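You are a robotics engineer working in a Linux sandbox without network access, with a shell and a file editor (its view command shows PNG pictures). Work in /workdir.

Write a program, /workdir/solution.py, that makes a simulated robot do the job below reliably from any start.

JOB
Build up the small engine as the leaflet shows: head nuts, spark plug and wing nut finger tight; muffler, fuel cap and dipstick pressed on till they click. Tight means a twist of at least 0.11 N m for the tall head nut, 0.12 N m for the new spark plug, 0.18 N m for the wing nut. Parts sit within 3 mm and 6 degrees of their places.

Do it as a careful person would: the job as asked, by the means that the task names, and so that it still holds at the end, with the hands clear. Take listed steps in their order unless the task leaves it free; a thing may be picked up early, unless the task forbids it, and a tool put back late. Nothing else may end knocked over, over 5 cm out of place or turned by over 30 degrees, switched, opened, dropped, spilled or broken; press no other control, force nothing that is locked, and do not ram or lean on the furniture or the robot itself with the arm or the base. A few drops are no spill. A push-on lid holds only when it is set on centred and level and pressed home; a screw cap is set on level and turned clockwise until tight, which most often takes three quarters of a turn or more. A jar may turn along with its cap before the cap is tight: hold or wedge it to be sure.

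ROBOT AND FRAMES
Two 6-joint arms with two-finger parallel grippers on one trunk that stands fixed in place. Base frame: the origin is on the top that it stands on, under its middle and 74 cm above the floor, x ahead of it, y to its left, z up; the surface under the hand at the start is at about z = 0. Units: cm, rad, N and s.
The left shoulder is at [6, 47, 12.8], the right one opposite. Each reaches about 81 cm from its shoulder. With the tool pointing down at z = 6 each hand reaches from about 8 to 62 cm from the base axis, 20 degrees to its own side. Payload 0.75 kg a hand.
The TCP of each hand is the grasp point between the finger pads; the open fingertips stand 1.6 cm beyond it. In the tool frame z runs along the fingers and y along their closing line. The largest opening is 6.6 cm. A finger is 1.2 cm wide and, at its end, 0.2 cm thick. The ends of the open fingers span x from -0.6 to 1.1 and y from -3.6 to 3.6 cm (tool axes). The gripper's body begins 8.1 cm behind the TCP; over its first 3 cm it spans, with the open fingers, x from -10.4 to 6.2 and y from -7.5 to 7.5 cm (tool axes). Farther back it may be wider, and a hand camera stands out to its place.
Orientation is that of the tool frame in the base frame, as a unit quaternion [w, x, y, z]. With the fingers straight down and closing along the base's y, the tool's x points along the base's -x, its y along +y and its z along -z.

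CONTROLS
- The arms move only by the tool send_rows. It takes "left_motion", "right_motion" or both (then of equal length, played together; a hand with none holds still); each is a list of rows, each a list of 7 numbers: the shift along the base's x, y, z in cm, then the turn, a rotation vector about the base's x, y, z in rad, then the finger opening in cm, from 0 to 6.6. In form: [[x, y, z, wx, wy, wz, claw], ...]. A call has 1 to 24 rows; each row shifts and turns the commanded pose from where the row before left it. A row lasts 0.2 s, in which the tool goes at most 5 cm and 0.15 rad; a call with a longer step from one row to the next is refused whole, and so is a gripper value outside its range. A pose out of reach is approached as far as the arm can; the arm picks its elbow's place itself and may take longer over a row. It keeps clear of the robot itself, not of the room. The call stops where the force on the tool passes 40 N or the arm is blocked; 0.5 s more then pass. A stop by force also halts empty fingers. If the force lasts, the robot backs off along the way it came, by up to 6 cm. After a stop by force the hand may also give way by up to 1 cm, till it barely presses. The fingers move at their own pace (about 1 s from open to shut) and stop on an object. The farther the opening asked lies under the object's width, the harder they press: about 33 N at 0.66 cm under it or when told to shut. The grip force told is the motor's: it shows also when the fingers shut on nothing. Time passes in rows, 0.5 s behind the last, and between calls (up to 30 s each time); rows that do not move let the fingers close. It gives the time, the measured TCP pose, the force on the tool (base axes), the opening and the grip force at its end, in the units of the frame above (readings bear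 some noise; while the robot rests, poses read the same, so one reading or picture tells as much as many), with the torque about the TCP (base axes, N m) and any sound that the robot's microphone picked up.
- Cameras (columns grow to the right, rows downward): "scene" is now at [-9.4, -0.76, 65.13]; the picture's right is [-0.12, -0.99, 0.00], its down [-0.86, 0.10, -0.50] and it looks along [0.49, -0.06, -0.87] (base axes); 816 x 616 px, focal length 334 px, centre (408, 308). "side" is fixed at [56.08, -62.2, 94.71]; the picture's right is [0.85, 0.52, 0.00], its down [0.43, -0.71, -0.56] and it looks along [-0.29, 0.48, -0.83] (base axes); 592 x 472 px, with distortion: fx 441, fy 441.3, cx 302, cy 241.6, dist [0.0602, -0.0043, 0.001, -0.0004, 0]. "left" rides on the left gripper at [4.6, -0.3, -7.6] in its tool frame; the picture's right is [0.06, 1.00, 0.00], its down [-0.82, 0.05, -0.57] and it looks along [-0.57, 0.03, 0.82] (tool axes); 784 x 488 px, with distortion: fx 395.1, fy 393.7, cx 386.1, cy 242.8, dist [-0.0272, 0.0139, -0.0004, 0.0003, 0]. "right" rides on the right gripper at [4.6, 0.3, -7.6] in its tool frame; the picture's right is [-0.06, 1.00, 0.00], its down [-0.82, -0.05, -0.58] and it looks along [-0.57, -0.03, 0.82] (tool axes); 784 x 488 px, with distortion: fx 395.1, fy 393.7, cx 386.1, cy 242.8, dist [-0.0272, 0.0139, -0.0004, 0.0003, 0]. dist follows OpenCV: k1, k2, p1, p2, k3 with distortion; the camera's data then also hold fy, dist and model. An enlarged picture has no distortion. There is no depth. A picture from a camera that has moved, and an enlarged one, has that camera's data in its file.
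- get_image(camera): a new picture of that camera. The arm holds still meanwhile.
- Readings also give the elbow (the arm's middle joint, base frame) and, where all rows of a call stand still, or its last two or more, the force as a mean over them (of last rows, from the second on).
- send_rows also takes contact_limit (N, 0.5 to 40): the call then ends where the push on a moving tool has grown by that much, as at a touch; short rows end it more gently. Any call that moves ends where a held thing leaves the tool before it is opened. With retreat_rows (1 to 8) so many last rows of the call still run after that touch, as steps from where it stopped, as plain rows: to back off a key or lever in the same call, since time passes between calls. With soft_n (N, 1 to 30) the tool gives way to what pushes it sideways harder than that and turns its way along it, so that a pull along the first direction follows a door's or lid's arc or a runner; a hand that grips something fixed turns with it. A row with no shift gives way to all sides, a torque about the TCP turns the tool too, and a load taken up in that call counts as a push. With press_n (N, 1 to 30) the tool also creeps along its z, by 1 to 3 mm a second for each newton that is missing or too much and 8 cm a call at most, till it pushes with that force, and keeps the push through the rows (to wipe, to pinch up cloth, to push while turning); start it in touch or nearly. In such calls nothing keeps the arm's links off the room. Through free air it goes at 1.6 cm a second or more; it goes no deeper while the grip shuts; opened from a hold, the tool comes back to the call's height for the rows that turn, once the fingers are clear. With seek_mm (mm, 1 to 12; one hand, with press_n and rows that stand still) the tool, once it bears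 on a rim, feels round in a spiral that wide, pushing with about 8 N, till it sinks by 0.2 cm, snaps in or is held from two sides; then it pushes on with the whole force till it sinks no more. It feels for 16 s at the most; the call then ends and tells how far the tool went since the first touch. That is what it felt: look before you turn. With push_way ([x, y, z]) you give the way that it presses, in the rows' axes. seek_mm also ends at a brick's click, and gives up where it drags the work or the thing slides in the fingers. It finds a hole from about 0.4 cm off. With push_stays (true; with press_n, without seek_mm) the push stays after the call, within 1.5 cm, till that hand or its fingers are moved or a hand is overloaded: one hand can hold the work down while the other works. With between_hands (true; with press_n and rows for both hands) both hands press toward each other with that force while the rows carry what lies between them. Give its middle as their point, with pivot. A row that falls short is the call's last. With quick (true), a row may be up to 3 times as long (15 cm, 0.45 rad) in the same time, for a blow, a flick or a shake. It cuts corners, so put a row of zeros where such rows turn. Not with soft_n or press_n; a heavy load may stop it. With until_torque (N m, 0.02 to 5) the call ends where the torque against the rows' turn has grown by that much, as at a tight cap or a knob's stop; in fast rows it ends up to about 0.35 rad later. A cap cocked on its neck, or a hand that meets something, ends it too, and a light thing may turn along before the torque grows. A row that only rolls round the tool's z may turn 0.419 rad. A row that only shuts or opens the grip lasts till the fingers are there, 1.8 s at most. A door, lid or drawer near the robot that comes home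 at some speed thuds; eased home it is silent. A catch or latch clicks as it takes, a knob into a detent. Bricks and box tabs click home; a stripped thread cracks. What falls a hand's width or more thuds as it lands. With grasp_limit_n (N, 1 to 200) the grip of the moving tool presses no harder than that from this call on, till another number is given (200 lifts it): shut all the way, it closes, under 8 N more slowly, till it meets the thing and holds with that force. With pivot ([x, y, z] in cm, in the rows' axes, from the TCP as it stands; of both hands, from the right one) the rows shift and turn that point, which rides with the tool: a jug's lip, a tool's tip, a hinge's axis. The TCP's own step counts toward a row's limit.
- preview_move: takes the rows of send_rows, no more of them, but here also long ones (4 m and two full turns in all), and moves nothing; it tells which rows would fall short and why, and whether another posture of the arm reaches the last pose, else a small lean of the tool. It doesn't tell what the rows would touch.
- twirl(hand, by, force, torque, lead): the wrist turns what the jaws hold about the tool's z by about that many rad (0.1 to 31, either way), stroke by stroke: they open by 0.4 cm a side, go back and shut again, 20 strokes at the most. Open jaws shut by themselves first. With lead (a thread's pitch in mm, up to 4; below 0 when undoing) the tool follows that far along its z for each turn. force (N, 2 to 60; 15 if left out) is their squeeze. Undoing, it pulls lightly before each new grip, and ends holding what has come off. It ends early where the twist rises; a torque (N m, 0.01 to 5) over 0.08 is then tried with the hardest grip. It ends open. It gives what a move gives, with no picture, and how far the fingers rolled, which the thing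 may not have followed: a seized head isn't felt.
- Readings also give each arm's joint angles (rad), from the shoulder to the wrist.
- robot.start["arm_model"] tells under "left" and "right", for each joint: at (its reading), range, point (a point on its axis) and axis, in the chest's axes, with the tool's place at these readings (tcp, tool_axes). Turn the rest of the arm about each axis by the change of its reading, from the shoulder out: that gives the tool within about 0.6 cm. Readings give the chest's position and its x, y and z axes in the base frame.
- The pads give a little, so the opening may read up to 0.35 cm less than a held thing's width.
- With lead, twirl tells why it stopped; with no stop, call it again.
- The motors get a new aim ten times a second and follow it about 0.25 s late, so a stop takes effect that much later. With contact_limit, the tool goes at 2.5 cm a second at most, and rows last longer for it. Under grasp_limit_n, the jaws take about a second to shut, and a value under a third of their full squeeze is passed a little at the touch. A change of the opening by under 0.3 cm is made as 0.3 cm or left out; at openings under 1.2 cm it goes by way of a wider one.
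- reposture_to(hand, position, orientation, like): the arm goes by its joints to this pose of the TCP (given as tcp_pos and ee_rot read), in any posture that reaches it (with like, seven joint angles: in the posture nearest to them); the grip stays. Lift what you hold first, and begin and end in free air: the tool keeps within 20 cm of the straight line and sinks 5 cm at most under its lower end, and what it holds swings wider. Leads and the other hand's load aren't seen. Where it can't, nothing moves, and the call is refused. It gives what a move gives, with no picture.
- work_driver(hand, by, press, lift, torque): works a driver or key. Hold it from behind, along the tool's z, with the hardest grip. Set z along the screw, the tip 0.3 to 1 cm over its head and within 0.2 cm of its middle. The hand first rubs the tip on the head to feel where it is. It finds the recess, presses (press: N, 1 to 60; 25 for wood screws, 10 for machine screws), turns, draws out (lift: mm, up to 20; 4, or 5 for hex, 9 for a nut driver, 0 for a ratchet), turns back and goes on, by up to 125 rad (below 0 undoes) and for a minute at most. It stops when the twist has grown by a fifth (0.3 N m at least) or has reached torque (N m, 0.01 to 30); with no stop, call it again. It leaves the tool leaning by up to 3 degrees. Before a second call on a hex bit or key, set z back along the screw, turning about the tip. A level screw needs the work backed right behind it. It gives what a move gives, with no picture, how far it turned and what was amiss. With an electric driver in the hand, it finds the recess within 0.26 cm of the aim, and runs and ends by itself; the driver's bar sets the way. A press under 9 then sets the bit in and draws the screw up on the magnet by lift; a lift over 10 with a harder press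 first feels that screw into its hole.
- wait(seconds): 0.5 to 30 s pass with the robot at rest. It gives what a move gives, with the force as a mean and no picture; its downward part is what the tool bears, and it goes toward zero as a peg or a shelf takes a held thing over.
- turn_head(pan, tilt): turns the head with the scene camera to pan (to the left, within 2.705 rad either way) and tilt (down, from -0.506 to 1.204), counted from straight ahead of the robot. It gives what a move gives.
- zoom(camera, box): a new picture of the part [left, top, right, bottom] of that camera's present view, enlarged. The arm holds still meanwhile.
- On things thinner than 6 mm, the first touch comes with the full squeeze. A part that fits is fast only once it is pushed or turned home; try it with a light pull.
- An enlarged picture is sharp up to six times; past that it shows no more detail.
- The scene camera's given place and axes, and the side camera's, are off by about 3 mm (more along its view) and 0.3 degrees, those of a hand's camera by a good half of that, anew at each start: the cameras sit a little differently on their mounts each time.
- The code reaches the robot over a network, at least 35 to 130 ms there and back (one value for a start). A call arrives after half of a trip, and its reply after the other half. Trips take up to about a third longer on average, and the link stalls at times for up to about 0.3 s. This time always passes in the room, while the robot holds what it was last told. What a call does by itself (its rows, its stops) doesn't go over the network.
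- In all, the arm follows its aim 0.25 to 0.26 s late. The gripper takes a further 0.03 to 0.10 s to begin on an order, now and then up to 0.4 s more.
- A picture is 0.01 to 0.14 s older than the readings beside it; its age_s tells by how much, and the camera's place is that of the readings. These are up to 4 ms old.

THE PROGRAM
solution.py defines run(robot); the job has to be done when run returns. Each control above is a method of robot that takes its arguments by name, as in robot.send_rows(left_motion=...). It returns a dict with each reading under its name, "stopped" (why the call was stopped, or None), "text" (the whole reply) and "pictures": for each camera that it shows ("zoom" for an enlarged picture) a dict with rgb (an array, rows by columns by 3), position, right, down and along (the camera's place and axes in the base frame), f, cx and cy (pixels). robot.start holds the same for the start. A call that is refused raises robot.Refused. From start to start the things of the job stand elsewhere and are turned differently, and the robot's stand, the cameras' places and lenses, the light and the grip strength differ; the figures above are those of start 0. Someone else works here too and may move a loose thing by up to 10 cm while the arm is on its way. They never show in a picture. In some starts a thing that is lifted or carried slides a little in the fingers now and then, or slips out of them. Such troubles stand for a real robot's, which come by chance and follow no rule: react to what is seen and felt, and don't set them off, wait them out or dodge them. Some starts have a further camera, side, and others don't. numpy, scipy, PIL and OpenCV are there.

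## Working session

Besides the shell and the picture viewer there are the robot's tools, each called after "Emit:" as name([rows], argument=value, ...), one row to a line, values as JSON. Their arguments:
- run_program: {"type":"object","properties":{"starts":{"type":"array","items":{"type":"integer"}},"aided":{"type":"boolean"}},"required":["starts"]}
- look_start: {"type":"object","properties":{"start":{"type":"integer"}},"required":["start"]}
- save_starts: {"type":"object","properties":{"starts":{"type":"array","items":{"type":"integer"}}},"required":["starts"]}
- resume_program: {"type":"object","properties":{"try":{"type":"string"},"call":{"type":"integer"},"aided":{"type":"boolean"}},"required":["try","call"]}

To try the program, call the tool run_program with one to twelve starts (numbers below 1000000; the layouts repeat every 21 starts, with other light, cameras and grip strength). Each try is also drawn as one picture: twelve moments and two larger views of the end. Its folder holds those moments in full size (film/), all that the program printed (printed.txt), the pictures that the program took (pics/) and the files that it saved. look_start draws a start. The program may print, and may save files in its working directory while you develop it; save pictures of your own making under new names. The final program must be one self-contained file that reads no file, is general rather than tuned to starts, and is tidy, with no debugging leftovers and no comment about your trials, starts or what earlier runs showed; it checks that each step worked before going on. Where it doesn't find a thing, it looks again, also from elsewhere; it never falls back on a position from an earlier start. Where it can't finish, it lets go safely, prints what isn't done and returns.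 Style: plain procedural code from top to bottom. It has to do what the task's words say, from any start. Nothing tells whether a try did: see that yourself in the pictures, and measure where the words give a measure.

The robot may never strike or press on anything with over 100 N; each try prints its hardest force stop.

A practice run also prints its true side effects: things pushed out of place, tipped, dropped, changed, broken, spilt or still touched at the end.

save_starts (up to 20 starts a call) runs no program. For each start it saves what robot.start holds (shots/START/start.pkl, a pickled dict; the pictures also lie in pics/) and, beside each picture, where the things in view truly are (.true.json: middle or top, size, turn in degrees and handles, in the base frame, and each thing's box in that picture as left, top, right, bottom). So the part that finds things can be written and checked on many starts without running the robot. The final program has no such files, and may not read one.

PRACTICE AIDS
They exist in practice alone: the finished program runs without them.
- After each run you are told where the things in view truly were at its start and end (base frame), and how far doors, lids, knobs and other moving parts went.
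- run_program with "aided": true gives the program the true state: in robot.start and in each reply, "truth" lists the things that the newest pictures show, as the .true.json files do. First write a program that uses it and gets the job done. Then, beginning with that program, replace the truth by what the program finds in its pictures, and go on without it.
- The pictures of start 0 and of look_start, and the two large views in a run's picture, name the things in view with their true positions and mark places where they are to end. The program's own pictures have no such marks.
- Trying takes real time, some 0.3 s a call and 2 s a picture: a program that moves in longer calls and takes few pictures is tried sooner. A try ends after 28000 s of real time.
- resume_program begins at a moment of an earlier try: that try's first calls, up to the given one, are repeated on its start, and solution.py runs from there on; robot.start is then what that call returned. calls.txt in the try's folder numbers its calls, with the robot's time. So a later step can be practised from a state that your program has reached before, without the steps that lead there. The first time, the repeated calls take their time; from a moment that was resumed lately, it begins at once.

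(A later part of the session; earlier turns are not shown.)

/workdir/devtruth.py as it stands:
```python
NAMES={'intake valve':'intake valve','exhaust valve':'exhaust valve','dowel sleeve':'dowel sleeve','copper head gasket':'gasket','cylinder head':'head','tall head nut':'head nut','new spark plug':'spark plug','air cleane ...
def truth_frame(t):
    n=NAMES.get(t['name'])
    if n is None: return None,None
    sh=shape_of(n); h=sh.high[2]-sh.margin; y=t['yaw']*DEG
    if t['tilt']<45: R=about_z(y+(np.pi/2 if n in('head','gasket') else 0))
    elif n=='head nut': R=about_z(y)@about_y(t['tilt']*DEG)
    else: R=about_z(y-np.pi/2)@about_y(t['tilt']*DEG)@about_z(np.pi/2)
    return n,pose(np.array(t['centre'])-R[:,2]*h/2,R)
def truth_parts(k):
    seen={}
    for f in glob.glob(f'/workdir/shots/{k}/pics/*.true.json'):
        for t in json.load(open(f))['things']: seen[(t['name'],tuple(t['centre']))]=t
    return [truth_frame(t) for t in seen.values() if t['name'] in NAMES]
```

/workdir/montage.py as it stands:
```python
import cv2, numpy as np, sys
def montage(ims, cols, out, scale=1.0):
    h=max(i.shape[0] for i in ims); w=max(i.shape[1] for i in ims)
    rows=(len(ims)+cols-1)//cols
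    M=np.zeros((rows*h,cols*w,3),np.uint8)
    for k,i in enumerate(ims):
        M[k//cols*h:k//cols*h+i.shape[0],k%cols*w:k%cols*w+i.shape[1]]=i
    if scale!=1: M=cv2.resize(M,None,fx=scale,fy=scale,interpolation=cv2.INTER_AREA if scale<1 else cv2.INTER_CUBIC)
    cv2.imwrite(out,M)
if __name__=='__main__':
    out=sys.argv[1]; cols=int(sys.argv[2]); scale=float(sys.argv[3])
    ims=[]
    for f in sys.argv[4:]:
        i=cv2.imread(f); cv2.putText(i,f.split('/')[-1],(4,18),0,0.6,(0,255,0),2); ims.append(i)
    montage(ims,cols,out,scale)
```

```bash
cd /workdir && ls && wc -l src/*.py dev.py harness.py devtruth.py
```

```text
__pycache__
an1.py
an2.py
an3.py
an4.py
arm1.py
arm2.py
cam.py
dev.py
devtruth.py
eng.pkl
eng.py
eng2.py
exy.json
exy.py
harness.py
lg
lib.py
ls1.py
m1.py
m_head.py
m_plug.py
montage.py
parts1.py
parts2.py
parts3.py
pfit.py
pics
runs
sheet.py
shots
solution.py
src
start0
t_eng.py
t_eng2.py
t_nut.py
t_plan.py
t_tr.py
t_v.py
t_why.py
v
  101 src/a_base.py
   43 src/b_arm.py
  145 src/c_solids.py
   54 src/d_robot_shape.py
  234 src/e_vision.py
  176 src/f_things.py
  138 src/g_world.py
  218 src/h_motion.py
  157 src/i_grasps.py
   50 src/j_start.py
  318 src/k_handling.py
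   22 dev.py
  124 harness.py
   14 devtruth.py
 1794 total
```

```bash
cd /workdir && cat src/a_base.py src/b_arm.py src/c_solids.py src/d_robot_shape.py
```

```text
"""Builds up the small engine as its leaflet shows.

Every thing is described by a few simple solids. Their edges are fitted to the pictures, which tells
where the engine and the parts are, where the hands truly stand and how a part sits in the fingers.
The same solids serve to choose grasps and paths that touch nothing else. Units: cm, rad, N.
"""
from functools import lru_cache
from itertools import product
from types import SimpleNamespace

import cv2
import numpy as np
from scipy.ndimage import map_coordinates
from scipy.sparse.csgraph import dijkstra
from scipy.spatial import ConvexHull
from scipy.spatial.transform import Rotation

DEG = np.pi / 180
UP = np.array([0.0, 0.0, 1.0])
norm = np.linalg.norm


# ---------------------------------------------------------------- poses

def turn(vector):
    return cv2.Rodrigues(np.asarray(vector, float))[0]


def turn_vector(rotation):
    return Rotation.from_matrix(rotation).as_rotvec()


def about_x(angle):
    return turn([angle, 0, 0])


def about_y(angle):
    return turn([0, angle, 0])


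def about_z(angle):
    return turn([0, 0, angle])


def pose(place=(0, 0, 0), rotation=np.eye(3)):
    result = np.zeros(np.broadcast_shapes(np.shape(place)[:-1], np.shape(rotation)[:-2]) + (4, 4))
    result[..., :3, :3], result[..., :3, 3], result[..., 3, 3] = rotation, place, 1
    return result


def inverse(frame):
    back = frame[..., :3, :3].swapaxes(-1, -2)
    return pose(-(back @ frame[..., :3, 3:])[..., 0], back)


def place(frame, points):
    """Points given in a frame (or in each of many frames), in the frame's own surroundings."""
    turned_points = np.asarray(points, float) @ frame[..., :3, :3].swapaxes(-1, -2)
    return turned_points + (frame[..., None, :3, 3] if frame.ndim > 2 and np.ndim(points) > 1 else frame[..., :3, 3])


def shifted(frame, shift):
    return pose(frame[..., :3, 3] + shift, frame[..., :3, :3])


def backed(tool, distance):
    return tool @ pose(-UP * distance)


def turned(frame, vector, pivot):
    rotation = turn(vector)
    return pose(pivot + rotation @ (frame[:3, 3] - pivot), rotation @ frame[:3, :3])


def difference(start, end):
    """The shift and the turn that lead from one pose to another."""
    return np.r_[end[:3, 3] - start[:3, 3], turn_vector(end[:3, :3] @ start[:3, :3].T)]


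def unit(vectors):
    return vectors / np.maximum(norm(vectors, axis=-1, keepdims=True), 1e-9)


def wrapped(angle, period=2 * np.pi):
    return (angle + period / 2) % period - period / 2


def heading(vector):
    return np.arctan2(vector[1], vector[0])


def tilt(frame):
    return np.arccos(np.clip(frame[2, 2], -1, 1))


def along(direction, origin=(0, 0, 0)):
    """A frame whose z points along the direction."""
    direction = unit(np.asarray(direction, float))
    return pose(origin, about_z(heading(direction)) @ about_y(np.arccos(direction[2])))




# ---------------------------------------------------------------- the arms' geometry

HANDS = ('left', 'right')
SHOULDER = {'left': np.array([6.0, 47.0, 12.8]), 'right': np.array([6.0, -47.0, 12.8])}
UPPER_ARM, ELBOW_BEND, FOREARM, HAND = np.hypot(30, 5.955), np.arctan2(5.955, 30), 30.0, 19.97


def spins(axis, angles):
    """Rotations about the y (1) or z (2) axis for an array of angles."""
    a, b = (axis + 1) % 3, (axis + 2) % 3
    result = np.zeros(np.shape(angles) + (3, 3))
    result[..., axis, axis] = 1
    result[..., a, a] = result[..., b, b] = np.cos(angles)
    result[..., b, a], result[..., a, b] = np.sin(angles), -np.sin(angles)
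    return result


def arm_links(hand, joints):
    """The elbow, the wrist and the tool's pose for one or many sets of joint angles."""
    q = np.moveaxis(np.asarray(joints, float), -1, 0)
    waist = spins(2, q[0])
    elbow = SHOULDER[hand] + (waist @ spins(1, q[1] + ELBOW_BEND))[..., 2] * UPPER_ARM
    forearm = waist @ spins(1, q[1] + q[2])
    wrist = elbow + forearm[..., 2] * FOREARM
    rotation = forearm @ spins(2, q[3]) @ spins(1, q[4]) @ spins(2, q[5])
    return elbow, wrist, pose(wrist + rotation[..., 2] * HAND, rotation)


def forward(hand, joints):
    return arm_links(hand, joints)[2]


def backward(hand, tool):
    """The joint angles for one or many poses of the tool; a pose too far off gives a straight elbow."""
    x, y, z = np.moveaxis(tool[..., :3, 3] - tool[..., :3, 2] * HAND - SHOULDER[hand], -1, 0)
    bend = np.arccos(np.clip((x * x + y * y + z * z - UPPER_ARM ** 2 - FOREARM ** 2) / (2 * UPPER_ARM * FOREARM), -1, 1))
    waist = np.arctan2(y, x)
    lift = np.arctan2(np.hypot(x, y), z) - np.arctan2(FOREARM * np.sin(bend), UPPER_ARM + FOREARM * np.cos(bend))
    rest = (spins(2, waist) @ spins(1, lift + bend)).swapaxes(-1, -2) @ tool[..., :3, :3]
    return np.stack([waist, lift - ELBOW_BEND, bend + ELBOW_BEND, np.arctan2(rest[..., 1, 2], rest[..., 0, 2]),
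                     np.arccos(rest[..., 2, 2].clip(-1, 1)), np.arctan2(rest[..., 2, 1], -rest[..., 2, 0])], -1)
# ---------------------------------------------------------------- solids

def lathe(outline, at=(0, 0), axis=UP, hollow=False, edges=True):
    """A turned solid; its outline of (radius, height) runs from the foot outward, up and back."""
    return SimpleNamespace(outline=np.array(outline, float), span=None, frame=along(axis, (*at, 0)[:3]),
                           hollow=hollow, edges=edges)


def rod(radius, low, high, at=(0, 0), **more):
    return lathe([(0, low), (radius, low), (radius, high), (0, high)], at, **more)


def pipe(radius, start, end, **more):
    way = np.subtract(end, start)
    return rod(radius, 0, norm(way), start, axis=way, **more)


def ring(radius, height, at=(0, 0)):
    """No more than a circular edge."""
    return lathe([(radius, height), (radius + 1e-3, height)], at)


def prism(outline, low, high, frame=np.eye(4), hollow=False, edges=True):
    return SimpleNamespace(outline=np.array(outline, float), span=(low, high), frame=frame,
                           hollow=hollow, edges=edges)


def polygon(radius, corners, centre=(0, 0), phase=0.0):
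    angles = phase + np.arange(corners) * 2 * np.pi / corners
    return np.c_[np.cos(angles), np.sin(angles)] * radius + centre


def oblong(x0, x1, y0, y1, radius=0.0):
    corners = [(x1 - radius, y1 - radius), (x0 + radius, y1 - radius),
               (x0 + radius, y0 + radius), (x1 - radius, y0 + radius)]
    arc = np.linspace(0, np.pi / 2, 6 if radius else 1)
    return np.array([(x + radius * np.cos(k * np.pi / 2 + a), y + radius * np.sin(k * np.pi / 2 + a))
                     for k, (x, y) in enumerate(corners) for a in arc])


def outline_distance(outline, u, v, skip_axis):
    """Signed distance of plane points from a closed outline."""
    nearest, inside = np.full(u.shape, 1e6, np.float32), np.zeros(u.shape, bool)
    for (u0, v0), (u1, v1) in zip(outline.tolist(), np.roll(outline, -1, 0).tolist()):
        du, dv = u1 - u0, v1 - v0
        if dv:
            inside ^= ((v0 > v) != (v1 > v)) & (u < u0 + (v - v0) * du / dv)
        if not (skip_axis and u0 == u1 == 0):
            share = np.clip(((u - u0) * du + (v - v0) * dv) / (du * du + dv * dv + 1e-12), 0, 1)
            nearest = np.minimum(nearest, (u - u0 - share * du) ** 2 + (v - v0 - share * dv) ** 2)
    return np.where(inside, -1, 1) * np.sqrt(nearest)


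def solid_distance(solid, points):
    x, y, z = np.moveaxis(place(inverse(solid.frame), points).astype(np.float32), -1, 0)
    if solid.span is None:
        return outline_distance(solid.outline, np.hypot(x, y), z, True)
    side = outline_distance(solid.outline, x, y, False)
    end = np.maximum(solid.span[0] - z, z - solid.span[1])
    return np.minimum(np.maximum(side, end), 0) + np.hypot(np.maximum(side, 0), np.maximum(end, 0))


def solid_box(solid):
    low, high = solid.outline.min(0), solid.outline.max(0)
    spans = [(-high[0], high[0])] * 2 + [(low[1], high[1])] if solid.span is None else \
        [*zip(low, high), solid.span]
    corners = place(solid.frame, list(product(*spans)))
    return corners.min(0), corners.max(0)


def spread(length, pitch, least=1, most=40):
    count = int(np.clip(round(length / pitch), least, most))
    return (np.arange(count) + 0.5) / count


def solid_edges(solid, pitch):
    """Samples of a solid's creases (point, tangent) and of the lines that may become its contour."""
    creases, flanks = [np.zeros((0, 6))], [np.zeros((0, 16))]
    frame, outline = solid.frame, solid.outline
    ways = np.roll(outline, -1, 0) - outline
    for corner, way, before in zip(outline[len(outline) < 3:], ways, np.roll(ways, 1, 0)):
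        sharp = unit(way) @ unit(before) < np.cos(25 * DEG)
        lines = []
        if solid.span is not None:
            lines = [(np.r_[corner, z], np.r_[way, 0]) for z in solid.span]
            lines += [(np.r_[corner, solid.span[0]], UP * np.ptp(solid.span))] * bool(sharp)
        else:
            if sharp and corner[0] > 0:
                angles = 2 * np.pi * spread(2 * np.pi * corner[0], pitch, 12, 48)
                ring = np.c_[np.cos(angles), np.sin(angles), 0 * angles]
                creases.append(np.c_[place(frame, ring * corner[0] + UP * corner[1]),
                                     np.cross(UP, ring) @ frame[:3, :3].T])
            if abs(way[1]) > 0.05 and corner[0] + way[0] / 2 > 0:
                flanks += [np.r_[frame[:3, 3], frame[:3, :3].T.ravel(), corner + share * way,
                                 way[0] / way[1], side][None]
                           for share in spread(norm(way), pitch) for side in (-1, 1)]
        for start, line in lines:
            points = start + spread(norm(line), pitch)[:, None] * line
            creases.append(np.c_[place(frame, points), np.tile(frame[:3, :3] @ unit(line), (len(points), 1))])
    return np.vstack(creases), np.vstack(flanks)


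def contour(flanks, eye):
    """Where the turned flanks are grazed by the view from the eye."""
    origin, axes = flanks[:, :3], flanks[:, 3:12].reshape(-1, 3, 3)
    radius, height, slope, side = flanks[:, 12:].T
    x, y, z = np.einsum('nij,nj->in', axes, eye - origin)
    cosine = (radius + slope * (z - height)) / np.maximum(np.hypot(x, y), 1e-6)
    angle = np.arctan2(y, x) + side * np.arccos(np.clip(cosine, -1, 1))
    outward = axes[:, 0] * np.cos(angle)[:, None] + axes[:, 1] * np.sin(angle)[:, None]
    points = origin + outward * radius[:, None] + axes[:, 2] * height[:, None]
    return np.c_[points, unit(outward * slope[:, None] + axes[:, 2])], np.abs(cosine) < 0.98


def build(solids, pitch, step, margin):
    """A shape: a grid of signed distances from the solids, and the samples of their edges."""
    boxes = [solid_box(solid) for solid in solids]
    low = np.min([box[0] for box in boxes], 0) - margin
    high = np.max([box[1] for box in boxes], 0) + margin
    grid = np.full(np.ceil((high - low) / step).astype(int) + 1, margin, np.float32)
    for solid, box in zip(solids, boxes):
        if len(solid.outline) < 3:
            continue
        first = np.floor((box[0] - margin - low) / step + 1e-6).astype(int)
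        last = np.minimum(np.ceil((box[1] + margin - low) / step).astype(int) + 1, grid.shape)
        for x in range(first[0], last[0], 16):
            block = np.s_[x:min(x + 16, last[0]), first[1]:last[1], first[2]:last[2]]
            distance = solid_distance(solid, np.moveaxis(np.mgrid[block], 0, -1) * step + low)
            grid[block] = np.maximum(grid[block], -distance) if solid.hollow else \
                np.minimum(grid[block], distance)
    samples = [solid_edges(solid, pitch) for solid in solids if solid.edges] or [(np.zeros((0, 6)), np.zeros((0, 16)))]
    return SimpleNamespace(grid=grid, low=low, high=high, step=step, margin=margin, solids=solids,
                           middle=(low + high) / 2, size=norm(high - low - 2 * margin) / 2,
                           creases=np.vstack([s[0] for s in samples]), flanks=np.vstack([s[1] for s in samples]))


def distance_to(shape, points):
    """Signed distance of points (in the shape's frame) from it, at most the shape's margin."""
    cells = (points.reshape(-1, 3) - shape.low) / shape.step
    result = np.full(len(cells), shape.margin, np.float32)
    near = ((cells >= 0) & (cells <= np.array(shape.grid.shape) - 1)).all(1)
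    result[near] = map_coordinates(shape.grid, cells[near].T, order=1)
    return result.reshape(points.shape[:-1])


# ---------------------------------------------------------------- the hand's shape (tool frame)

TIP = 1.6
FINGER_SECTIONS = [  # z, x from, x to, inner y, outer y, when shut
    (1.65, -0.55, 0.55, 0.0, 0.2), (-0.2, -1.0, 1.0, 0.05, 0.95), (-3.7, -2.0, 1.95, 0.4, 2.35),
    (-4.6, -2.3, 2.75, 0.45, 2.5), (-5.8, -2.6, 2.75, 0.45, 2.55), (-8.2, -2.0, 2.0, 0.45, 2.55)]
HAND_BLOCKS = [  # rail, motor, camera, bracket
    list(product((-2.0, 2.0), (-7.5, 7.5), (-8.0, -11.2))),
    list(product((-3.6, 2.9), (-2.4, 2.4), (-9.2, -21.0))),
    [(x, y, z) for x, z in ((5.0, -7.2), (6.2, -8.7), (4.8, -9.7), (2.0, -9.3), (2.0, -8.4)) for y in (-1.3, 1.3)],
    [(x, y, z) for x, z in ((-9.6, -9.9), (-10.6, -12.6), (-6.6, -14.2), (-3.4, -13.4), (-3.4, -11.4))
     for y in (-2.8, 2.8)]]


def hand_pieces(opening):
    """The corners of the convex pieces that the hand is made of."""
    rings = [[(x, y + opening / 2, z) for x in (x0, x1) for y in (y0, y1)] for z, x0, x1, y0, y1 in FINGER_SECTIONS]
    finger = [np.vstack(rings[:2]), np.vstack(rings[1:3]), np.vstack(rings[2:])]
    return [piece * [1, side, 1] for piece in finger for side in (-1, 1)] + [np.array(b) for b in HAND_BLOCKS]


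def hull_planes(corners, margin):
    return np.unique(ConvexHull(corners).equations.round(6), axis=0) - [0, 0, 0, margin]




def skin(corners, pitch):
    """Points all over a convex piece."""
    points = [corners]
    for triangle in corners[ConvexHull(corners).simplices]:
        count = int(np.ceil(norm(triangle - np.roll(triangle, 1, 0), axis=1).max() / pitch))
        points.append([(i, j, count - i - j) for i in range(count + 1) for j in range(count + 1 - i)] @ triangle / count)
    points = np.vstack(points)
    return np.vstack([corners, points[np.unique(np.round(points / pitch), axis=0, return_index=True)[1]]])


@lru_cache(None)
def shut_hand():
    """Balls (x, y, z, radius) that cover the shut hand, and the side to which each moves as it opens."""
    pieces = zip(hand_pieces(0), np.repeat([0.35, 0.6, 1.2, 2.2, 2.2], 2), np.repeat([0, 0, 0.3, 1, 1], 2),
                 [-1, 1] * 3 + [0] * 4)
    return np.vstack([np.c_[points, np.tile([radius, side], (len(points), 1))]
                      for piece, pitch, radius, side in pieces for points in [skin(piece, pitch)]])


def hand_balls(opening):
    balls = shut_hand()
    return balls[:, :4] + np.outer(balls[:, 4], [0, opening / 2, 0, 0])


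def link_corners(start, end, half):
    """A box round one of the arm's links."""
    return place(along(end - start, start), list(product((-half, half), (-half, half), (-half, norm(end - start) + half))))
```

```bash
cd /workdir && cat src/e_vision.py src/f_things.py
```

```text
# ---------------------------------------------------------------- fitting shapes to pictures

RAY_STEPS = np.cumsum(np.linspace(0.07, 0.45, 56))


def make_view(picture, frame=None):
    """A picture with its camera; hulls and things list what may stand in the way."""
    if frame is None:
        axes = np.array([picture['right'], picture['down'], picture['along']]).T
        frame = pose(picture['position'], Rotation.from_matrix(axes).as_matrix())
    return SimpleNamespace(rgb=picture['rgb'], frame=frame, levels={}, hulls=[], things=[],
                           focal=np.array([picture['f'], picture.get('fy', picture['f'])]),
                           centre=np.array([picture['cx'], picture['cy']]) - 0.5,
                           dist=np.array(picture.get('dist', np.zeros(5)), float),
                           size=np.array(picture['rgb'].shape[1::-1]))


def project(view, points):
    local = place(inverse(view.frame), points)
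    depth = np.maximum(local[..., 2], 1e-3)
    x, y = local[..., 0] / depth, local[..., 1] / depth
    k1, k2, p1, p2, _ = view.dist
    r2 = np.minimum(x * x + y * y, 4.0)
    bend = 1 + k1 * r2 + k2 * r2 * r2
    return np.stack([x * bend + 2 * p1 * x * y + p2 * (r2 + 2 * x * x),
                     y * bend + p1 * (r2 + 2 * y * y) + 2 * p2 * x * y], -1) * view.focal + view.centre


def in_picture(view, pixels, border=4):
    return ((pixels > border) & (pixels < view.size - 1 - border)).all(-1)


def pixels_per_cm(view, point):
    return view.focal[0] / max(place(inverse(view.frame), point)[2], 1.0)


def level_image(view, level):
    """The logarithm of the picture, halved in size so many times."""
    if level not in view.levels:
        view.levels[level] = cv2.pyrDown(level_image(view, level - 1)) if level else \
            cv2.GaussianBlur(np.log(view.rgb.astype(np.float32) + 16), (0, 0), 0.7)
    return view.levels[level]


def sample(image, pixels):
    flat = pixels.reshape(len(pixels), -1, 2).astype(np.float32)
    values = cv2.remap(image, flat, None, cv2.INTER_LINEAR, borderMode=cv2.BORDER_REPLICATE)
    return values.reshape(pixels.shape[:-1] + image.shape[2:])


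def hidden_by_shape(shape, frame, points, eye):
    points, eye = place(inverse(frame), points), place(inverse(frame), eye)
    ways = unit(eye - points)
    ahead = np.einsum('ij,ij->i', shape.middle - points, ways)
    near = (norm(points + ways * np.maximum(ahead, 0)[:, None] - shape.middle, axis=1) < shape.size)
    start = np.maximum(ahead[near] - shape.size, 0)[:, None]
    steps = np.minimum(start + RAY_STEPS[RAY_STEPS < 2 * shape.size], norm(eye - points[near], axis=1)[:, None])
    rays = points[near, None] + ways[near, None] * steps[..., None]
    near[near] = distance_to(shape, rays).min(1) < -0.2 * shape.step
    return near


def hidden_by_hull(planes, points, eye):
    height, rate = points @ planes[:, :3].T + planes[:, 3], (eye - points) @ planes[:, :3].T
    cut = -height / np.where(np.abs(rate) < 1e-9, 1e-9, rate)
    return np.where(rate < 0, cut, 0).max(1).clip(0) < np.where(rate >= 0, cut, 1).min(1).clip(max=1)


def unhidden(view, points, border=4):
    """Which of the points the view shows."""
    eye = view.frame[:3, 3]
    seen = in_picture(view, project(view, points), border)
    for planes in view.hulls:
        seen[seen] = ~hidden_by_hull(planes, points[seen], eye)
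    for shape, frame in view.things:
        seen[seen] = ~hidden_by_shape(shape, frame, points[seen], eye)
    return seen


def own_edges(shape, frame, eye, most):
    """Edge samples, in the shape's frame, that the shape itself doesn't hide."""
    eye = place(inverse(frame), eye)
    grazed, real = contour(shape.flanks, eye)
    edges = np.vstack([shape.creases, grazed[real]])
    edges = edges[np.abs(distance_to(shape, edges[:, :3])) < 0.6 * shape.step]
    edges = edges[norm(np.cross(edges[:, 3:], unit(eye - edges[:, :3])), axis=1) > 0.25]
    edges = edges[np.linspace(0, len(edges) - 1, min(len(edges), most)).astype(int)]
    return edges[~hidden_by_shape(shape, np.eye(4), edges[:, :3], eye)]


def visible_edges(shape, frame, view, most=2500):
    edges = own_edges(shape, frame, view.frame[:3, 3], most)
    return edges[unhidden(view, place(frame, edges[:, :3]))]


def edge_pixels(view, frame, edges):
    """Where edge samples fall in the picture, and their normals there."""
    pixels = project(view, place(frame, edges[:, :3]))
    tangents = unit(project(view, place(frame, edges[:, :3] + 0.01 * edges[:, 3:])) - pixels)
    return pixels, tangents[:, ::-1] * [-1, 1]


def seek_edges(view, pixels, normals, reach):
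    """The offset along each normal to the likeliest edge within reach, and how sure that edge is."""
    level = int(np.clip(np.log2(reach / 4), 0, 3))
    pitch = max(reach / 6, 0.5)
    count = int(np.ceil(reach / pitch)) + 2
    offsets = np.arange(-count, count + 1) * pitch
    line = (pixels[:, None] + normals[:, None] * offsets[:, None]) / 2 ** level
    aside = 1.2 * (normals[:, ::-1] * [-1, 1])[:, None]
    image = level_image(view, level)
    before, middle, after = (sample(image, line + k * aside) for k in (-1, 0, 1))
    profile = before + middle + after
    slope = norm(profile[:, 2:] - profile[:, :-2], axis=-1) / (6 * pitch / 2 ** level)
    askew = norm(after - before, axis=-1)[:, 2:-2] / 2.4
    left, peak, right = slope[:, :-2], slope[:, 1:-1], slope[:, 2:]
    sure = (peak > left) * (peak >= right) * peak ** 2 / (peak ** 2 + 6 * askew ** 2 + 0.035 ** 2)
    merit = sure * peak ** 0.3 * np.exp(-(offsets[2:-2] / reach) ** 2)
    best = np.arange(len(pixels)), merit.argmax(1)
    fine = (left - right)[best] / np.minimum(2 * (left - 2 * peak + right)[best], -1e-9)
    return offsets[2:-2][best[1]] + pitch * fine.clip(-0.5, 0.5), sure[best]


def freedom(pivot, shifts, turns, axes=np.eye(3)):
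    """How uncertain a pose is: the spreads along and about three axes through a pivot."""
    twists = np.zeros((6, 6))
    twists[:3, :3], twists[3:, 3:] = axes * shifts, axes * turns
    return SimpleNamespace(pivot=np.array(pivot, float), twists=twists)


def moved(frame, free, amounts):
    twist = free.twists @ amounts
    return shifted(turned(frame, twist[3:], free.pivot), twist[:3])


def edge_rates(view, points, normals, free):
    """How many pixels each point moves along its normal for each of the freedoms."""
    base = project(view, points)
    gradient = np.stack([((project(view, points + 1e-3 * axis) - base) * normals).sum(1) * 1e3
                         for axis in np.eye(3)], 1)
    return np.c_[gradient, np.cross(points - free.pivot, gradient)] @ free.twists


def fit(shape, start, views, free, reaches, amounts=None, most=2500):
    """Fits a shape's pose to the edges in some views; each reach (cm) gives a finer round."""
    amounts = np.zeros(6) if amounts is None else np.array(amounts, float)
    information, score, count = np.eye(6), 0.0, 0
    for stage, reach in enumerate(reaches):
        frame = moved(start, free, amounts)
        if stage in (0, len(reaches) // 2):
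            samples = [(view, visible_edges(shape, frame, view, most)) for view in views]
        rows = []
        for view, edges in samples:
            if len(edges) >= 8:
                points = place(frame, edges[:, :3])
                scale = pixels_per_cm(view, np.median(points, 0))
                span = max(reach * scale, 1.6)
                pixels, normals = edge_pixels(view, frame, edges)
                offsets, sure = seek_edges(view, pixels, normals, span)
                noise = np.hypot(0.3, 0.008 * scale) * np.sqrt(1 + len(edges) / 60) + 0.1 * span
                rows.append(np.c_[edge_rates(view, points, normals, free), offsets, sure,
                                  np.tile([span, noise, np.hypot(0.8, 0.025 * scale)], (len(edges), 1))])
        if not rows:
            break
        rows = np.vstack(rows)
        rates, (offsets, sure, span, noise, tolerance) = rows[:, :6], rows[:, 6:].T
        change = np.zeros(6)
        for width in (0.7, 0.5, 0.35, 0.3):
            weights = sure / (1 + ((offsets - rates @ change) / (width * span)) ** 2) ** 2 / noise ** 2
            information = np.eye(6) + (rates.T * weights) @ rates
            change = np.linalg.solve(information, (rates.T * weights) @ offsets - amounts)
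        amounts += change
        score = np.mean(sure * np.exp(-0.5 * ((offsets - rates @ change) / tolerance) ** 2))
        count = len(rows)
    return SimpleNamespace(frame=moved(start, free, amounts), amounts=amounts, score=score, count=count,
                           free=free, information=information)


def direction_image(view, level):
    """The doubled angle of the edges in the picture, as complex numbers of length one at most."""
    if ('direction', level) not in view.levels:
        image = level_image(view, level)
        gradient = (cv2.Sobel(image, -1, 1, 0) + 1j * cv2.Sobel(image, -1, 0, 1)) / 8
        doubled = (gradient ** 2).sum(-1) / ((np.abs(gradient) ** 2).sum(-1) + 0.05 ** 2)
        view.levels['direction', level] = cv2.GaussianBlur(
            np.dstack([doubled.real, doubled.imag]), (0, 0), 0.8).view(np.complex64)[..., 0]
    return view.levels['direction', level]


def slide_scores(view, pixels, normals, level, reach):
    """How well edge samples match the picture for each shift up to reach (pixels of that level)."""
    image = direction_image(view, level)
    cells = np.round(pixels / 2 ** level).astype(int)
    low, high = cells.min(0) - reach, cells.max(0) + reach + 1
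    patch = cv2.warpAffine(image[..., None].view(np.float32), np.c_[np.eye(2), -low], tuple(high - low),
                           flags=cv2.INTER_NEAREST)
    stencil = np.zeros((*(high - low - 2 * reach)[::-1], 2), np.float32)
    doubled = (normals @ [1, 1j]) ** 2
    np.add.at(stencil, tuple((cells - low - reach).T[::-1]), np.c_[doubled.real, doubled.imag])
    return cv2.matchTemplate(patch, stencil, cv2.TM_CCORR) / len(pixels)


def best_shifts(scores, level, count):
    """The highest peaks of slide_scores, as (score, shift in pixels)."""
    rows, columns = np.nonzero(scores == cv2.dilate(scores, np.ones((3, 3))))
    order = np.argsort(-scores[rows, columns])[:count]
    return [(scores[rows[k], columns[k]], (np.array([columns[k], rows[k]]) - len(scores) // 2) * 2 ** level)
            for k in order]


def amounts_for_shift(view, point, free, shift):
    """The least unlikely change of pose that moves a point by a shift in the picture."""
    rates = edge_rates(view, np.array([point, point]), np.eye(2), free)
    return rates.T @ np.linalg.solve(rates @ rates.T + np.eye(2), shift)


def search(shape, starts, views, free, reach, tries=3, most=2500):
    """Fits a shape that may be up to reach (cm) off one of some starting poses in the first view."""
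    view, peaks = views[0], []
    middle = place(starts[0], shape.middle)
    scale = pixels_per_cm(view, middle)
    grain = np.clip(shape.size / 30, 0.04, 0.16)
    level = int(np.clip(round(np.log2(grain * scale)), 0, 3))
    for start in starts:
        edges = visible_edges(shape, start, view, min(most, 1200))
        if len(edges) >= 8:
            scores = slide_scores(view, *edge_pixels(view, start, edges), level, int(reach * scale / 2 ** level) + 1)
            peaks += [(score, start, amounts_for_shift(view, middle, free, shift))
                      for score, shift in best_shifts(scores, level, tries)]
    peaks = sorted(peaks, key=lambda peak: -peak[0])[:tries] or [(0, starts[0], None)]
    reaches = (grain * np.array([4, 3, 2, 1.4, 1, 0.7, 0.5])).clip(0.04)
    fits = [fit(shape, start, views, free, reaches, amounts, most)
            for score, start, amounts in peaks if score >= min(0.65 * peaks[0][0], peaks[0][0])]
    return max(fits, key=lambda result: result.score - 0.002 * result.amounts @ result.amounts)


# ---------------------------------------------------------------- the engine (origin under its deck)

DECK = 16.0
STUDS = [(-3.0, 4.0), (3.6, -4.0), (3.0, 4.0), (-3.6, -4.0)]
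SEATS = {'intake valve': (-1.6, -2.6, 1.34), 'exhaust valve': (1.6, -2.6, 1.14)}
NECK, OIL_TUBE, CARBURETTOR, SPIGOT = (1.2, 11.2), (-6.8, 7.0), (-3.0, -10.5), (6.6, -8.8)


def engine_solids():
    solids = [prism(oblong(-8.5, 8.5, -11.5, 13.5), 0, 0.5),
              prism(oblong(-5.0, 5.0, -6.5, 6.5, 1.0), 0.3, 9.1, edges=False),
              prism(oblong(-4.6, 4.6, -5.1, 5.1, 1.0), 8.5, DECK - 0.5, edges=False),
              prism(oblong(-4.7, 4.7, -5.2, 5.2, 1.0), DECK - 0.6, DECK),
              rod(2.34, DECK - 0.15, DECK + 1, (0, 1.3), hollow=True, edges=False),
              rod(2.32, DECK - 1, DECK, (0, 1.3))]
    solids += [prism(polygon(0.58, 6, (x, y)), 0.3, 1.06) for x in (-7.2, 7.2) for y in (-10.2, 12.2)]
    for x, y, radius in SEATS.values():
        solids += [lathe([(0, 9), (0.33, 9), (0.33, DECK - 1.2), (radius, DECK - 0.2), (radius, 17), (0, 17)],
                         (x, y), hollow=True, edges=False), ring(radius, DECK, (x, y))]
    for stud in STUDS[:2]:
        solids += [rod(0.6, DECK - 0.7, 17, stud, hollow=True, edges=False), ring(0.6, DECK, stud)]
    solids += [lathe([(0, 15), (0.38, 15), (0.38, 19.1), (0.29, 19.23), (0, 19.23)], stud) for stud in STUDS]
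    return solids + [
        prism(oblong(-4.9, 5.2, 7.4, 14.7, 1.0), 7.6, 14.4, edges=False),
        rod(1.54, 10, 15, NECK, hollow=True, edges=False),
        lathe([(1.54, 13.9), (1.84, 13.9), (1.84, 15.7), (1.54, 15.7)], NECK),
        lathe([(0.6, 4), (0.98, 4), (0.98, 13.5), (0.6, 13.5)], OIL_TUBE),
        lathe([(0, 8.6), (1.7, 8.6), (2.0, 10.45), (1.6, 10.75), (1.6, 14.8), (2.02, 14.8), (2.02, 15.0),
               (0.28, 15.0), (0.28, 20.1), (0.18, 20.2), (0, 20.2)], CARBURETTOR),
        pipe(1.2, (*CARBURETTOR, 12.6), (-3, -4, 12.6), edges=False),
        lathe([(0, 12.5), (1.34, 12.5), (1.34, 12.8), (0.86, 12.8), (0.86, 14.4), (0.76, 14.5), (0, 14.5)], SPIGOT),
        pipe(0.85, (*SPIGOT, 12.6), (*SPIGOT, 11.1), edges=False),
        pipe(0.85, (*SPIGOT, 11.1), (2.5, -4.5, 11.6), edges=False),
        pipe(5.4, (-7.05, 0, 6.4), (-4.85, 0, 6.4)),
        pipe(4.0, (-8.7, 0, 6.4), (-7, 0, 6.4), edges=False),
        pipe(0.6, (-7.7, -2.6, 11.5), (-7.7, -5.4, 9.5), edges=False),
        pipe(0.4, (5.6, 8, 7.9), (5.6, -6, 8.1), edges=False), pipe(0.4, (5.6, -6, 8.1), (-2, -10, 9.1), edges=False),
        pipe(1.0, (4, 0, 6.4), (8.4, 0, 6.4), edges=False)]


# ---------------------------------------------------------------- the parts (origin at the foot, z up as fitted)

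PLUG_HOLE = (0.0, -1.2)
HEAD_FOOT = DECK + 0.2
BOSS, PLUG_BOSS = 2.0, 3.0
RACK_TOP = 4.1


def valve_solids(radius):
    return [lathe([(0, 0), (0.2, 0), (0.29, 0.12), (0.29, 5.88), (radius, 6.8), (radius, 7), (0, 7)])]


def gasket_solids():
    holes = [(0.64, stud) for stud in STUDS] + [(2.35, (0, 1.3)), (2.0, (0, -1.4)), (1.27, (-1.6, -2.6)), (1.27, (1.6, -2.6))]
    return [prism(oblong(-4.7, 4.7, -5.2, 5.2, 1.0), 0, 0.2)] + \
        [solid for radius, at in holes for solid in (rod(radius, -1, 1, at, hollow=True, edges=False), ring(radius, 0.2, at))]


def head_solids():
    solids = [prism(oblong(-4.7, 4.7, -5.2, 5.2, 1.0), 0, 1.15)]
    for y in 0.9 * np.arange(-5.5, 6):
        spans = [(-1.55, 1.55)] if abs(y) > 3 else [(-4.55, -1.2), (1.2, 4.55)] if y < 0 else [(-4.55, 4.55)]
        solids += [prism(oblong(*span, y - 0.14, y + 0.14), 0.8, 2.4 if abs(y) > 3 else 2.9) for span in spans]
    for at, inner, outer, top in [*zip(STUDS, (0.63, 0.63, 0.47, 0.47), [1.08] * 4, [BOSS] * 4), (PLUG_HOLE, 0.71, 1.35, PLUG_BOSS)]:
        solids += [rod(inner, -1, 4, at, hollow=True, edges=False), lathe([(inner, 0), (outer, 0), (outer, top), (inner, top)], at)]
    return solids


def wing_nut_solids():
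    wing = np.array([(0.65, 0.1), (1.2, 0.35), (1.8, 1.25), (1.6, 2.0), (0.95, 1.9), (0.65, 0.8)])
    return [lathe([(0.33, 0), (0.75, 0), (0.75, 0.92), (0.33, 0.92)])] + \
        [prism(wing * [side, 1], -0.19, 0.19, pose(rotation=about_x(90 * DEG))) for side in (-1, 1)]


SOLIDS = {
    'engine': engine_solids(),
    'intake valve': valve_solids(1.2),
    'exhaust valve': valve_solids(1.0),
    'dowel sleeve': [lathe([(0.44, 0), (0.5, 0), (0.6, 0.4), (0.6, 1.0), (0.5, 1.4), (0.44, 1.4)])],
    'gasket': gasket_solids(),
    'head': head_solids(),
    'head nut': [rod(1.05, 0, 0.25), prism(polygon(0.866, 6), 0.1, 2.8), rod(0.43, -1, 4, hollow=True, edges=False),
                 ring(0.43, 2.8), ring(0.43, 0)],
    'spark plug': [lathe([(0, 0), (0.6, 0), (0.69, 0.12), (0.69, 1.4), (0, 1.4)]), prism(polygon(1.205, 6), 1.33, 2.66),
                   lathe([(0, 2.5), (0.62, 2.5), (0.6, 6.02), (0.33, 6.3), (0.31, 7.0), (0.21, 7.2), (0, 7.2)])],
    'pan': [lathe([(0.32, 0), (2.9, 0), (2.9, 1.3), (2.75, 1.3), (2.75, 0.2), (0.32, 0.2)])],
    'element': [lathe([(1.4, 0), (2.55, 0), (2.55, 3.6), (1.4, 3.6)]), ring(2.53, 0.38), ring(2.53, 3.22)],
    'lid': [lathe([(2.7, 0), (2.9, 0), (2.9, 0.9), (2.76, 1.2), (0.34, 1.2), (0.34, 1.0), (2.7, 1.0)])],
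    'wing nut': wing_nut_solids(),
    'strainer': [lathe([(0, 0), (1.2, 0), (1.33, 0.25), (1.33, 3.0), (1.7, 3.0), (1.7, 3.2), (1.12, 3.2), (1.12, 0.3), (0, 0.3)])],
    'fuel cap': [lathe([(1.9, 0), (2.3, 0), (2.3, 1.75), (0, 1.75), (0, 1.45), (1.9, 1.45)])],
    'dipstick': [lathe([(0, 0), (0.19, 0), (0.19, 7.0), (0.56, 7.4), (0.56, 8.2), (1.16, 8.2), (1.16, 10.0), (0.87, 10.4), (0, 10.4)])],
    'muffler': [lathe([(0.88, 0), (1.33, 0), (1.33, 1.88), (2.07, 2.68), (2.07, 6.8), (1.55, 7.5), (0, 7.5), (0, 1.8), (0.88, 1.8)])],
    'rack': [prism(oblong(-2.6, 2.6, -7.5, 12.5), 0, RACK_TOP)],
    'stand': [prism(oblong(-3.6, 3.6, y - 0.45, y + 0.45), 0, 1.2) for y in (-2.5, 2.5)] + [prism(oblong(-0.8, 0.8, -2.5, 2.5), 0, 0.6)],
}


@lru_cache(None)
def shape_of(name):
    """The fine shape, for the pictures."""
    size = max(np.ptp(solid_box(solid), axis=0).max() for solid in SOLIDS[name])
    return build(SOLIDS[name], np.clip(size / 40, 0.1, 0.3), np.clip(size / 100, 0.05, 0.15), 0.3)


@lru_cache(None)
def bulk_of(name):
    """The coarse shape, for keeping clear."""
    return build(SOLIDS[name], 0.8, 0.3 if name in ('engine', 'rack') else 0.2, 5.0 if name == 'engine' else 3.0)


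def kind(seats, entry, let_go, grips, rests, folds=0, spread=0.8, squeeze=200, stop=0.0, thread=None, top=None):
    """What the job needs to know of a kind of part.

    seats: its places on the engine. entry: how high above the seat it first meets the engine.
    let_go: the heights at which it may be let go, the best first. rests: the tilts at which it may lie.
    folds: its symmetry, 0 if round. spread: how far the fingers open to let go. squeeze: the hardest grip that it bears.
    stop: how high it stays until it is screwed down along its thread, or pressed home on its top.
    """
    return SimpleNamespace(seats=[pose(seat) for seat in seats], entry=entry, let_go=let_go, grips=grips, rests=rests,
                           folds=folds, spread=spread, squeeze=squeeze, stop=stop, thread=thread, top=top)


def grip(at, width, depth, cost=0.0, closing=(0, 1, 0), sink=0.0):
    """A place on a part (or a height on its axis) that is held so far beyond the TCP.

    Dear grips only serve to shift the part. In a narrow gap, the fingers sink further once they are nearly shut.
    """
    return SimpleNamespace(at=np.array(at if np.ndim(at) else UP * at, float), width=width, depth=depth, cost=cost,
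                           closing=closing, sink=sink)


def thread(pitch, twist, hold, shut=0.0, play=0.0):
    """A thread's pitch, the twist (N m) to which it is tightened, and the grip for turning.

    Fingers that push against wings only shut so far, and have some play before they meet them.
    """
    return SimpleNamespace(pitch=pitch, twist=twist, hold=hold, shut=shut, play=play)


DEAR, CROSSWISE = 2.0, (1, 0, 0)


def valve_kind(name, lean, radius):
    grips = [grip(3.9, 0.58, 1.25), grip(3.4, 0.58, 1.25, 0.1), grip(3.7, 0.58, 1.42, 0.6), grip(4.8, 0.58, 1.3, 0.8),
             grip(1.8, 0.58, 1.42, DEAR), grip(6.85, 2 * radius, 1.2, DEAR)]
    return kind([(*SEATS[name][:2], DECK - 7)], 6.0, [4.4, 4.9, 3.5], grips, [lean, 180], spread=2 * radius)


KINDS = {
    'intake valve': valve_kind('intake valve', 82.3, 1.2),
    'exhaust valve': valve_kind('exhaust valve', 84.0, 1.0),
    'dowel sleeve': kind([(*stud, DECK - 0.7) for stud in STUDS[:2]], 3.93, [0.4, 0.9, 1.6],
                         [grip(0.85, 1.2, 1.25), grip(0.85, 1.2, 1.42, 0.5), grip(0.7, 1.4, 1.3, DEAR, UP)], [0, 90]),
    'gasket': kind([(0, 0, DECK)], 3.23, [0.35, 0.9],
                   [grip((0, 4.42, 0.1), 1.55, 1.3), grip((0, -4.3, 0.1), 1.8, 1.3)] +
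                   [grip((x, 1.3, 0.1), 2.35, 1.3, 0, CROSSWISE) for x in (-3.52, 3.52)], [0], 1, 0.6, 15),
    'head': kind([(0, 0, HEAD_FOOT)], 3.03, [0.0], [grip((0, -0.08, 2.75), 4.94, 1.35, sink=0.45)], [0], 1, 0.1),
    'head nut': kind([(*stud, HEAD_FOOT + BOSS) for stud in STUDS], 1.03, [0.45],
                     [grip(1.9, 1.73, 1.15), grip(1.9, 1.73, 1.35, 0.5), grip(1.4, 2.8, 1.25, DEAR, UP)], [0, 97, 180], 6,
                     stop=0.75, thread=thread(0.125, 0.2, grip(1.9, 1.73, 0.85))),
    'spark plug': kind([(*PLUG_HOLE, HEAD_FOOT + PLUG_BOSS - 1.25)], 1.25, [0.3], [grip(2.1, 2.3, 1.05)], [0, 90], 6,
                       stop=0.51, thread=thread(0.125, 0.22, grip(2.05, 2.42, 1.0))),
    'pan': kind([(*CARBURETTOR, 15.0)], 5.2, [0.0], [grip(0.8, 5.8, 1.1), grip(0.8, 5.8, 1.35, 0.5)], [0, 180]),
    'element': kind([(*CARBURETTOR, 15.3)], 4.9, [0.0], [grip(3.2, 5.1, 1.0)], [0, 90], squeeze=15),
    'lid': kind([(*CARBURETTOR, 18.0)], 1.3, [0.0], [grip(0.65, 5.8, 1.2), grip(0.65, 5.8, 1.4, 0.5)], [0, 180]),
    'wing nut': kind([(*CARBURETTOR, 19.2)], 1.0, [0.45],
                     [grip(1.25, 3.6, 1.15, 0, CROSSWISE), grip(0.46, 0.92, 1.25, DEAR, UP)], [0, 90], 2,
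                     stop=0.6, thread=thread(0.1, 0.28, grip(1.25, 3.6, 0.85), 1.65, 0.6)),
    'strainer': kind([(*NECK, 12.7)], 3.0, [0.5, 1.0], [grip(3.1, 3.4, 1.2)], [0, 97, 180], squeeze=15),
    'fuel cap': kind([(*NECK, 14.45)], 1.25, [0.3], [grip(1.1, 4.6, 1.0)], [0, 180], stop=0.5, top=1.75),
    'dipstick': kind([(*OIL_TUBE, 5.3)], 8.2, [0.4], [grip(9.2, 2.32, 0.9)], [83], stop=0.6, top=10.4),
    'muffler': kind([(*SPIGOT, 12.8)], 1.7, [0.5], [grip(4.2, 4.14, 0.7), grip(5.6, 4.14, 0.7, 0.2)], [0, 90, 180], stop=0.7, top=7.5),
}
```

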